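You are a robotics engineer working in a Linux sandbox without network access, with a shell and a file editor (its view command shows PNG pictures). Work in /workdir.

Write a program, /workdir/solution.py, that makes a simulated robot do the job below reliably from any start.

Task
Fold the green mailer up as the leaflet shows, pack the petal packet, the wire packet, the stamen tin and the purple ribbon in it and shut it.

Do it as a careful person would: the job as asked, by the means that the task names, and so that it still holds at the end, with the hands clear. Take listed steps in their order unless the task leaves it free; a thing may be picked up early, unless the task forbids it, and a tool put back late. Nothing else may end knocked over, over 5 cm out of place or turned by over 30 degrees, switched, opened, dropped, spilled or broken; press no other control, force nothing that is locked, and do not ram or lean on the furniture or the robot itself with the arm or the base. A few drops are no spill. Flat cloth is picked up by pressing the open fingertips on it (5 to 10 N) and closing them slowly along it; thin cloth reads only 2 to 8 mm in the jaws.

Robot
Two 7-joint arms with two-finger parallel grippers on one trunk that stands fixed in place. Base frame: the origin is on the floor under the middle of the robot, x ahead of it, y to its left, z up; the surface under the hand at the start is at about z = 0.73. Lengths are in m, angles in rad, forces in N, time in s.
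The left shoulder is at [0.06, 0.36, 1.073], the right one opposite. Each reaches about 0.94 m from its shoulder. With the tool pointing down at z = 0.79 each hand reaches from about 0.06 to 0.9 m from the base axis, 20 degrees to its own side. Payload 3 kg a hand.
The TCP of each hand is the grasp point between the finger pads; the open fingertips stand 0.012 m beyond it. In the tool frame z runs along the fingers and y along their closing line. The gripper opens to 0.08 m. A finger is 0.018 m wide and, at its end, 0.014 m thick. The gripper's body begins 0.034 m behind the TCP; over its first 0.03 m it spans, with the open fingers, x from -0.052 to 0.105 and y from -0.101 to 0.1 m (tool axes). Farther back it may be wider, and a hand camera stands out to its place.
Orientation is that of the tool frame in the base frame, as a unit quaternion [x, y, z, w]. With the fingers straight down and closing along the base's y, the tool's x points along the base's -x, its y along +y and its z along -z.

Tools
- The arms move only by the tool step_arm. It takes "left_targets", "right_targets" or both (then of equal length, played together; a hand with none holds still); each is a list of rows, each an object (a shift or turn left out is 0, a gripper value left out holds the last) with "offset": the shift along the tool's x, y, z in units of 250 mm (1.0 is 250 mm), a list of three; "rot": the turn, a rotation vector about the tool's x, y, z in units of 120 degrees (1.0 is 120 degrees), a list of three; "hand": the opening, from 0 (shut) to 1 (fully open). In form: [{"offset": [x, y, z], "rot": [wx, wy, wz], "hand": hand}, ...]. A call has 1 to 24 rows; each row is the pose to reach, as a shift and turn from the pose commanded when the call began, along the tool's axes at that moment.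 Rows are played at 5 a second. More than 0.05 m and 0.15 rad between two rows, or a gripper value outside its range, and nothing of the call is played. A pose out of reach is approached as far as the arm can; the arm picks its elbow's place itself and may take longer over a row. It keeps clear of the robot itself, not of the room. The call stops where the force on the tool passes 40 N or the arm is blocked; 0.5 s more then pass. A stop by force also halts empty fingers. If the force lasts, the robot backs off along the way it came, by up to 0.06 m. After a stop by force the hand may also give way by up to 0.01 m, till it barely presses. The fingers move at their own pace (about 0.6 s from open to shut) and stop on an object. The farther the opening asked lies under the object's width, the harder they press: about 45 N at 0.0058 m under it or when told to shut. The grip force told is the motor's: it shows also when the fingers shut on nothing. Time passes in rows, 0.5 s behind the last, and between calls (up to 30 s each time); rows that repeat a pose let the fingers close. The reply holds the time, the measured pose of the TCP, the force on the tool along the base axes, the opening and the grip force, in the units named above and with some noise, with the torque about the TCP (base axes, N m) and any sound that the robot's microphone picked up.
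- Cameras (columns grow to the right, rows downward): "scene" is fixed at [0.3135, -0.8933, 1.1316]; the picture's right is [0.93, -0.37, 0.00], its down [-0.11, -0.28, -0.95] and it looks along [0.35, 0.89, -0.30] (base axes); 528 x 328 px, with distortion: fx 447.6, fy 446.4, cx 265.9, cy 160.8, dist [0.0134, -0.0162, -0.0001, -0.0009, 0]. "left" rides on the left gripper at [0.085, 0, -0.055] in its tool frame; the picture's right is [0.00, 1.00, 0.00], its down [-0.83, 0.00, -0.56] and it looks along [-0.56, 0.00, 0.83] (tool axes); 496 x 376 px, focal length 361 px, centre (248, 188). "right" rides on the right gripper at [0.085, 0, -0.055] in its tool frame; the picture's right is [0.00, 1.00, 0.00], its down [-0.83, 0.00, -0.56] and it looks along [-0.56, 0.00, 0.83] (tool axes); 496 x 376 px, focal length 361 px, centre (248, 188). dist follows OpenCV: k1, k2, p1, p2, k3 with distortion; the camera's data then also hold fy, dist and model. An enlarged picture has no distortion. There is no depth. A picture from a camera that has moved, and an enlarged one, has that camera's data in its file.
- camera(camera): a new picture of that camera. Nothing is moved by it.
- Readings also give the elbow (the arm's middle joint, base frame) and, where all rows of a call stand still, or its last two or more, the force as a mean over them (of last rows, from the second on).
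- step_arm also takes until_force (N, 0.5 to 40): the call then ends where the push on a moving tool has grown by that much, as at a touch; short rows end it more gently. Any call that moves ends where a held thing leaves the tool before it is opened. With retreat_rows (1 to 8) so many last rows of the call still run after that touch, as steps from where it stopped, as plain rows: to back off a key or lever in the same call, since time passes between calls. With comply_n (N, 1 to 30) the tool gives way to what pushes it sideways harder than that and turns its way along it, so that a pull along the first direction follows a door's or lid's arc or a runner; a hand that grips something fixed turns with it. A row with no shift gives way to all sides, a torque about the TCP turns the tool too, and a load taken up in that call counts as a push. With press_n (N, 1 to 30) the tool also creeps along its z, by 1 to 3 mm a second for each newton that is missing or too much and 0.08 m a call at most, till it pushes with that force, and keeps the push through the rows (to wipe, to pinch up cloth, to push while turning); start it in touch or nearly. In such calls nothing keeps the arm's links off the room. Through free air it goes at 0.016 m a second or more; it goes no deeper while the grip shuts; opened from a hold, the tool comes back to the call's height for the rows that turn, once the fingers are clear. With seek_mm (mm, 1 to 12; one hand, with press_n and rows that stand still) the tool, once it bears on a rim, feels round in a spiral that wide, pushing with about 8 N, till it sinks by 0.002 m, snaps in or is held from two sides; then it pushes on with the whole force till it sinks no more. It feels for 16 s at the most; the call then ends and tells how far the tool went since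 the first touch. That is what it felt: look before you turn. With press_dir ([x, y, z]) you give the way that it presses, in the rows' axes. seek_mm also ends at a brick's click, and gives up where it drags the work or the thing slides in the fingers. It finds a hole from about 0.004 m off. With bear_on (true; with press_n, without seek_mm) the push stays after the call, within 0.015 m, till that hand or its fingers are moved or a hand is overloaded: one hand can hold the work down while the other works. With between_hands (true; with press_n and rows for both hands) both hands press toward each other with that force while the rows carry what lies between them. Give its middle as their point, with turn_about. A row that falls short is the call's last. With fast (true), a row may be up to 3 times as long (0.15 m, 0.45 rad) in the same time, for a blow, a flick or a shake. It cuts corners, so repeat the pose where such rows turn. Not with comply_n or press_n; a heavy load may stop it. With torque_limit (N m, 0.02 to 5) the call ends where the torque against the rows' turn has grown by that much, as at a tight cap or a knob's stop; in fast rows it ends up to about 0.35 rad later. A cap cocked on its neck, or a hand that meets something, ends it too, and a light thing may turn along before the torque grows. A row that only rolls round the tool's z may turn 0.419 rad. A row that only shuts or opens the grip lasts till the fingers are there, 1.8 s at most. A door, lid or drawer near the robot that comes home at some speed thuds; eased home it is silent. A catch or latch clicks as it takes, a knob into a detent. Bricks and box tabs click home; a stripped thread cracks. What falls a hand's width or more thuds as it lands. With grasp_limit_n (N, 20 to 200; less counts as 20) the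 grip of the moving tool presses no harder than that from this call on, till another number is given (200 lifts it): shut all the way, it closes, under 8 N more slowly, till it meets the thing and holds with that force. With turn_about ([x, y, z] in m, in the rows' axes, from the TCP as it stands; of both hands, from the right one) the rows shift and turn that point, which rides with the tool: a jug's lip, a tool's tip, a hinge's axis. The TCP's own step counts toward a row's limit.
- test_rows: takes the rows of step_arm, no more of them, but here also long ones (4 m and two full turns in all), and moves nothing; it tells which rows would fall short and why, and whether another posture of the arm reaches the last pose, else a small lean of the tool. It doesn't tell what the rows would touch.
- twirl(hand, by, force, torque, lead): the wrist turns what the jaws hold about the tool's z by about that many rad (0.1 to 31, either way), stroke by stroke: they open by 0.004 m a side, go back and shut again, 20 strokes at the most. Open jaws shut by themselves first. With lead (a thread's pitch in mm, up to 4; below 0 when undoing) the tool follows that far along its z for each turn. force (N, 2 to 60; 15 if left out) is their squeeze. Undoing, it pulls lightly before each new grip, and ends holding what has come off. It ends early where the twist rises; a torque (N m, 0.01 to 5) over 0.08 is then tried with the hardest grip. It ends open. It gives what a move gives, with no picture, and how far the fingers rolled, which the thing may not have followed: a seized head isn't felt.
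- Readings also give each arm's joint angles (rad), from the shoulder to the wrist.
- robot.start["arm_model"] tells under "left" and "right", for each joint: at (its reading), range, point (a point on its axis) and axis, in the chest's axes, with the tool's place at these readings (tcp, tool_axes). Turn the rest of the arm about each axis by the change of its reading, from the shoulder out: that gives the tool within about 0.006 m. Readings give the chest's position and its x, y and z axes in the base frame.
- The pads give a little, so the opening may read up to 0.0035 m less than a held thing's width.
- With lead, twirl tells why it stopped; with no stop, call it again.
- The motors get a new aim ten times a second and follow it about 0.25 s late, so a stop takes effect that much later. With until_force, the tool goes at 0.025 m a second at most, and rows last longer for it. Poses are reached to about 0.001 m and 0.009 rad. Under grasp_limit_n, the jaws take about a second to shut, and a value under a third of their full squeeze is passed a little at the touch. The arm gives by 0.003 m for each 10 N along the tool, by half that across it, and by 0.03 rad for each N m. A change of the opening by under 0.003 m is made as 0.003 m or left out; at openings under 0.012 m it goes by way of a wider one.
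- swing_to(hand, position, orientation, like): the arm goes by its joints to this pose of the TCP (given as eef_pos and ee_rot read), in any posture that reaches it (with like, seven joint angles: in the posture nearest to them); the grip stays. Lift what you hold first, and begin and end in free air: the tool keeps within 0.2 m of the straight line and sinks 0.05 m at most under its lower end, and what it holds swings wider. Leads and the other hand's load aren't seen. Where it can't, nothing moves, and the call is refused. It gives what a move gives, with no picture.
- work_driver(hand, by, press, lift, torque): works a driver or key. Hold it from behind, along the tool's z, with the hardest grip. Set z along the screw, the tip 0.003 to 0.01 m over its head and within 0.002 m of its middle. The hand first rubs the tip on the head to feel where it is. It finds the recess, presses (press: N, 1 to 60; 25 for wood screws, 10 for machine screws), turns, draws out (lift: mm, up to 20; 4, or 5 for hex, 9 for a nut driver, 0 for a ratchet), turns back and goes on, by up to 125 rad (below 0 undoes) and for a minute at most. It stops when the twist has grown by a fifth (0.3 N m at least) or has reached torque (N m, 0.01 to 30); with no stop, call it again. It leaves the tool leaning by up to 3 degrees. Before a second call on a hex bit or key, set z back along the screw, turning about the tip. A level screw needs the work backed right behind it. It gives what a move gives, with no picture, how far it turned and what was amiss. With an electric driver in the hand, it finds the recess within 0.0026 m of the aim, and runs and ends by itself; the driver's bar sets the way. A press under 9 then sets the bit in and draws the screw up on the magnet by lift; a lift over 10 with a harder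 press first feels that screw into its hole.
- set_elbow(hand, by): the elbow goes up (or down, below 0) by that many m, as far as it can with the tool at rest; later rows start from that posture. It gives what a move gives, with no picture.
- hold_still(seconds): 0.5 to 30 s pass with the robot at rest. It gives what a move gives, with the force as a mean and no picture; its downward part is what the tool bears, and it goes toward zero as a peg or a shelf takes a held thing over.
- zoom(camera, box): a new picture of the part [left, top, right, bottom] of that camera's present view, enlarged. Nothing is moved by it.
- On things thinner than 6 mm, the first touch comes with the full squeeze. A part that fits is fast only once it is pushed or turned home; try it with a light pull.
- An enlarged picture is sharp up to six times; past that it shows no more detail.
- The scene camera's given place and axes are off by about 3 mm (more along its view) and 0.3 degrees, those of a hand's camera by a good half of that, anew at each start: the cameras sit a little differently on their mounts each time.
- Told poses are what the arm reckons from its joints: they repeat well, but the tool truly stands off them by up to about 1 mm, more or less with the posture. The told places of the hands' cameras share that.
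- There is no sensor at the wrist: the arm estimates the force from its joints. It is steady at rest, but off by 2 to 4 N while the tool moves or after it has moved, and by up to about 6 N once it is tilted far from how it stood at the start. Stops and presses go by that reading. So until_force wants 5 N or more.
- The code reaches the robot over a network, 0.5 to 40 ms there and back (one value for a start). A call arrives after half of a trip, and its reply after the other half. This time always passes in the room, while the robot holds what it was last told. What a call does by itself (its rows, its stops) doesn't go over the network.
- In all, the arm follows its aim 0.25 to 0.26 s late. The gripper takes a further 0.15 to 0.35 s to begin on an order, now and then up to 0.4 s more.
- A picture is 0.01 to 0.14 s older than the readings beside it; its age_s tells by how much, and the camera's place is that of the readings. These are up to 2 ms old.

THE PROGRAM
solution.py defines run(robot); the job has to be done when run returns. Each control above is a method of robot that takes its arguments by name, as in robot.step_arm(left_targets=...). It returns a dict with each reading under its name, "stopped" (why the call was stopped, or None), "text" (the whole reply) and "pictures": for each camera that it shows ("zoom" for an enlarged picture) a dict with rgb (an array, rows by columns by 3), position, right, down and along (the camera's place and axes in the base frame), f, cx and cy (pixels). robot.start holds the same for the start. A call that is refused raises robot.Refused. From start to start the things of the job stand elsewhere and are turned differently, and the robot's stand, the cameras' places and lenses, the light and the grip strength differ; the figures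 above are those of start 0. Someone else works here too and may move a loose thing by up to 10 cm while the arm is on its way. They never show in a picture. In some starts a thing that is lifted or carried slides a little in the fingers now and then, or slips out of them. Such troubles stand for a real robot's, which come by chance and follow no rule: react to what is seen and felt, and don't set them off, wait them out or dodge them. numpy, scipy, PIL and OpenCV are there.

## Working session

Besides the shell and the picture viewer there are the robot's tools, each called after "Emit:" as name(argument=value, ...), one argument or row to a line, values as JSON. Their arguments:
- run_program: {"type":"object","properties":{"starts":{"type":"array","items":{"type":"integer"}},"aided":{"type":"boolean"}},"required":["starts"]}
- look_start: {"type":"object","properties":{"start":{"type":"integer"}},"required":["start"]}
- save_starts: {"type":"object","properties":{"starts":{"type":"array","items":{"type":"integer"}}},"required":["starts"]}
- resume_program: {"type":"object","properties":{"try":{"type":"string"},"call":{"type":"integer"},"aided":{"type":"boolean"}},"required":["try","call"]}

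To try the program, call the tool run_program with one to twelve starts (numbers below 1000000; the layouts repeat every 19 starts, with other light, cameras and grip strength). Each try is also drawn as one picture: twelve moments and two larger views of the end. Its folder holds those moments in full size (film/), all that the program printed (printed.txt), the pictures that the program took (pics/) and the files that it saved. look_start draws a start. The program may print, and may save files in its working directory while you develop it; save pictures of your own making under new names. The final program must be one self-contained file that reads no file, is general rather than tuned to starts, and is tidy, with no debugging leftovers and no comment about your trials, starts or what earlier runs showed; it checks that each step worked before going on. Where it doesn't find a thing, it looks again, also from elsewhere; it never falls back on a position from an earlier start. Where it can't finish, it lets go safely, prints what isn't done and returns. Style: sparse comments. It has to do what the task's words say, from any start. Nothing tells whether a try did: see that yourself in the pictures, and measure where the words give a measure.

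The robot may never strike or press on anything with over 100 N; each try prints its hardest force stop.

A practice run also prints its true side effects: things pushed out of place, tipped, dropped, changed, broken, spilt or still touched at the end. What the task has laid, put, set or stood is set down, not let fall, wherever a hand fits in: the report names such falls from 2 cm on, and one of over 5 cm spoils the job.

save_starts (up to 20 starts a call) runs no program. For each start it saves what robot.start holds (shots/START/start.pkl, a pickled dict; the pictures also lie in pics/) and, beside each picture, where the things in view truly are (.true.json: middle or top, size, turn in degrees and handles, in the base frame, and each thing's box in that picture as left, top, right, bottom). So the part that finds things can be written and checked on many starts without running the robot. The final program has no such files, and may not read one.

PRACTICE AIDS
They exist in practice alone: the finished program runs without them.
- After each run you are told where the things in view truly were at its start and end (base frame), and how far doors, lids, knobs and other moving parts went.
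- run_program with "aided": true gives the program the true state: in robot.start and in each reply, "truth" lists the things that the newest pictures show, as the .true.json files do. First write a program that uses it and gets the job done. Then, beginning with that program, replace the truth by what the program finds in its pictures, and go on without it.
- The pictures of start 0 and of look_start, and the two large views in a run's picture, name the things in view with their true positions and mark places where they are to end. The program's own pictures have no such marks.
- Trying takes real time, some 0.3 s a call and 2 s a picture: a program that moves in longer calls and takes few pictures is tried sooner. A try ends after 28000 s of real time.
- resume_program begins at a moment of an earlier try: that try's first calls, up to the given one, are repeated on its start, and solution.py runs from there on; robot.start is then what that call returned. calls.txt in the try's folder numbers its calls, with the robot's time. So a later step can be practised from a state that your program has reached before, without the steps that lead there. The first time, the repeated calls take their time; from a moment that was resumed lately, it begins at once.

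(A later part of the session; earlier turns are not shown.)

View /tmp/s.png

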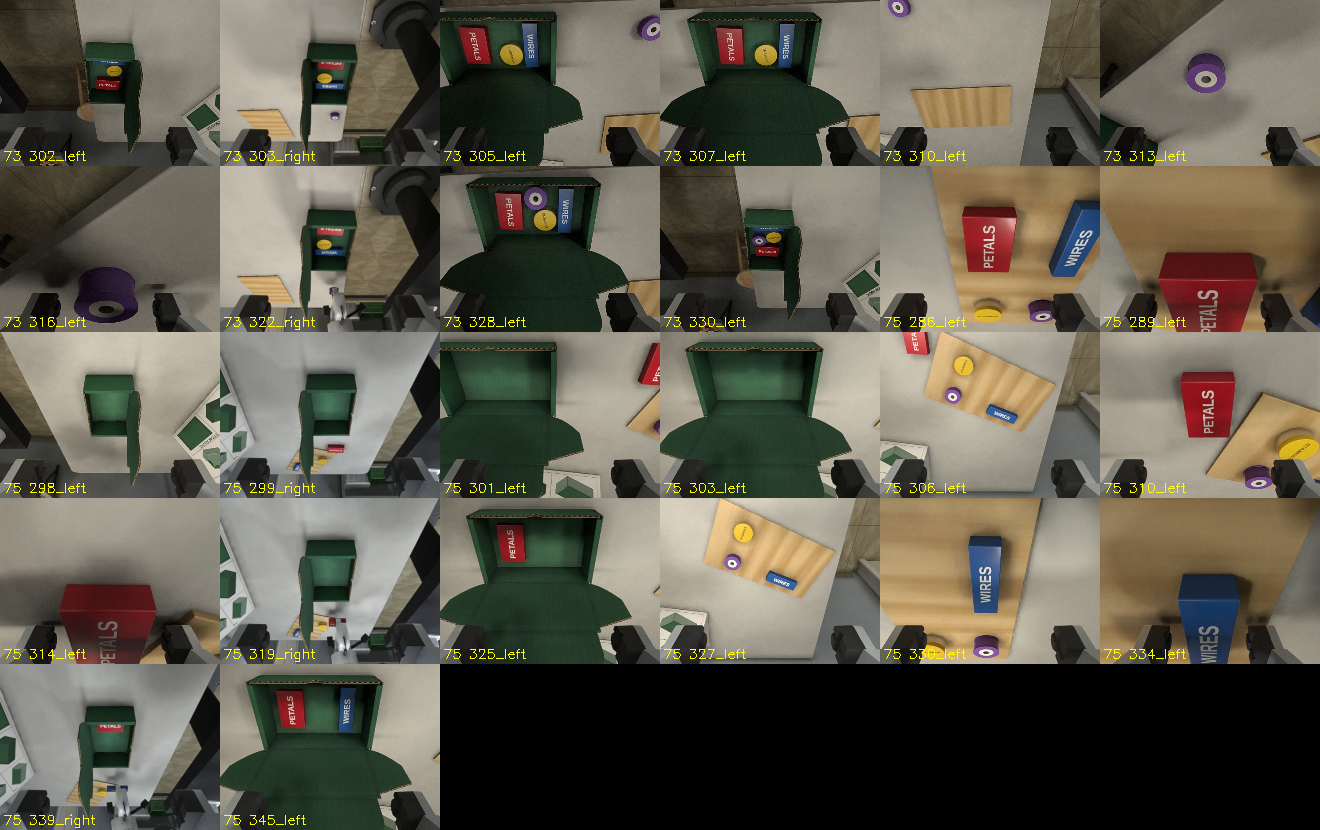

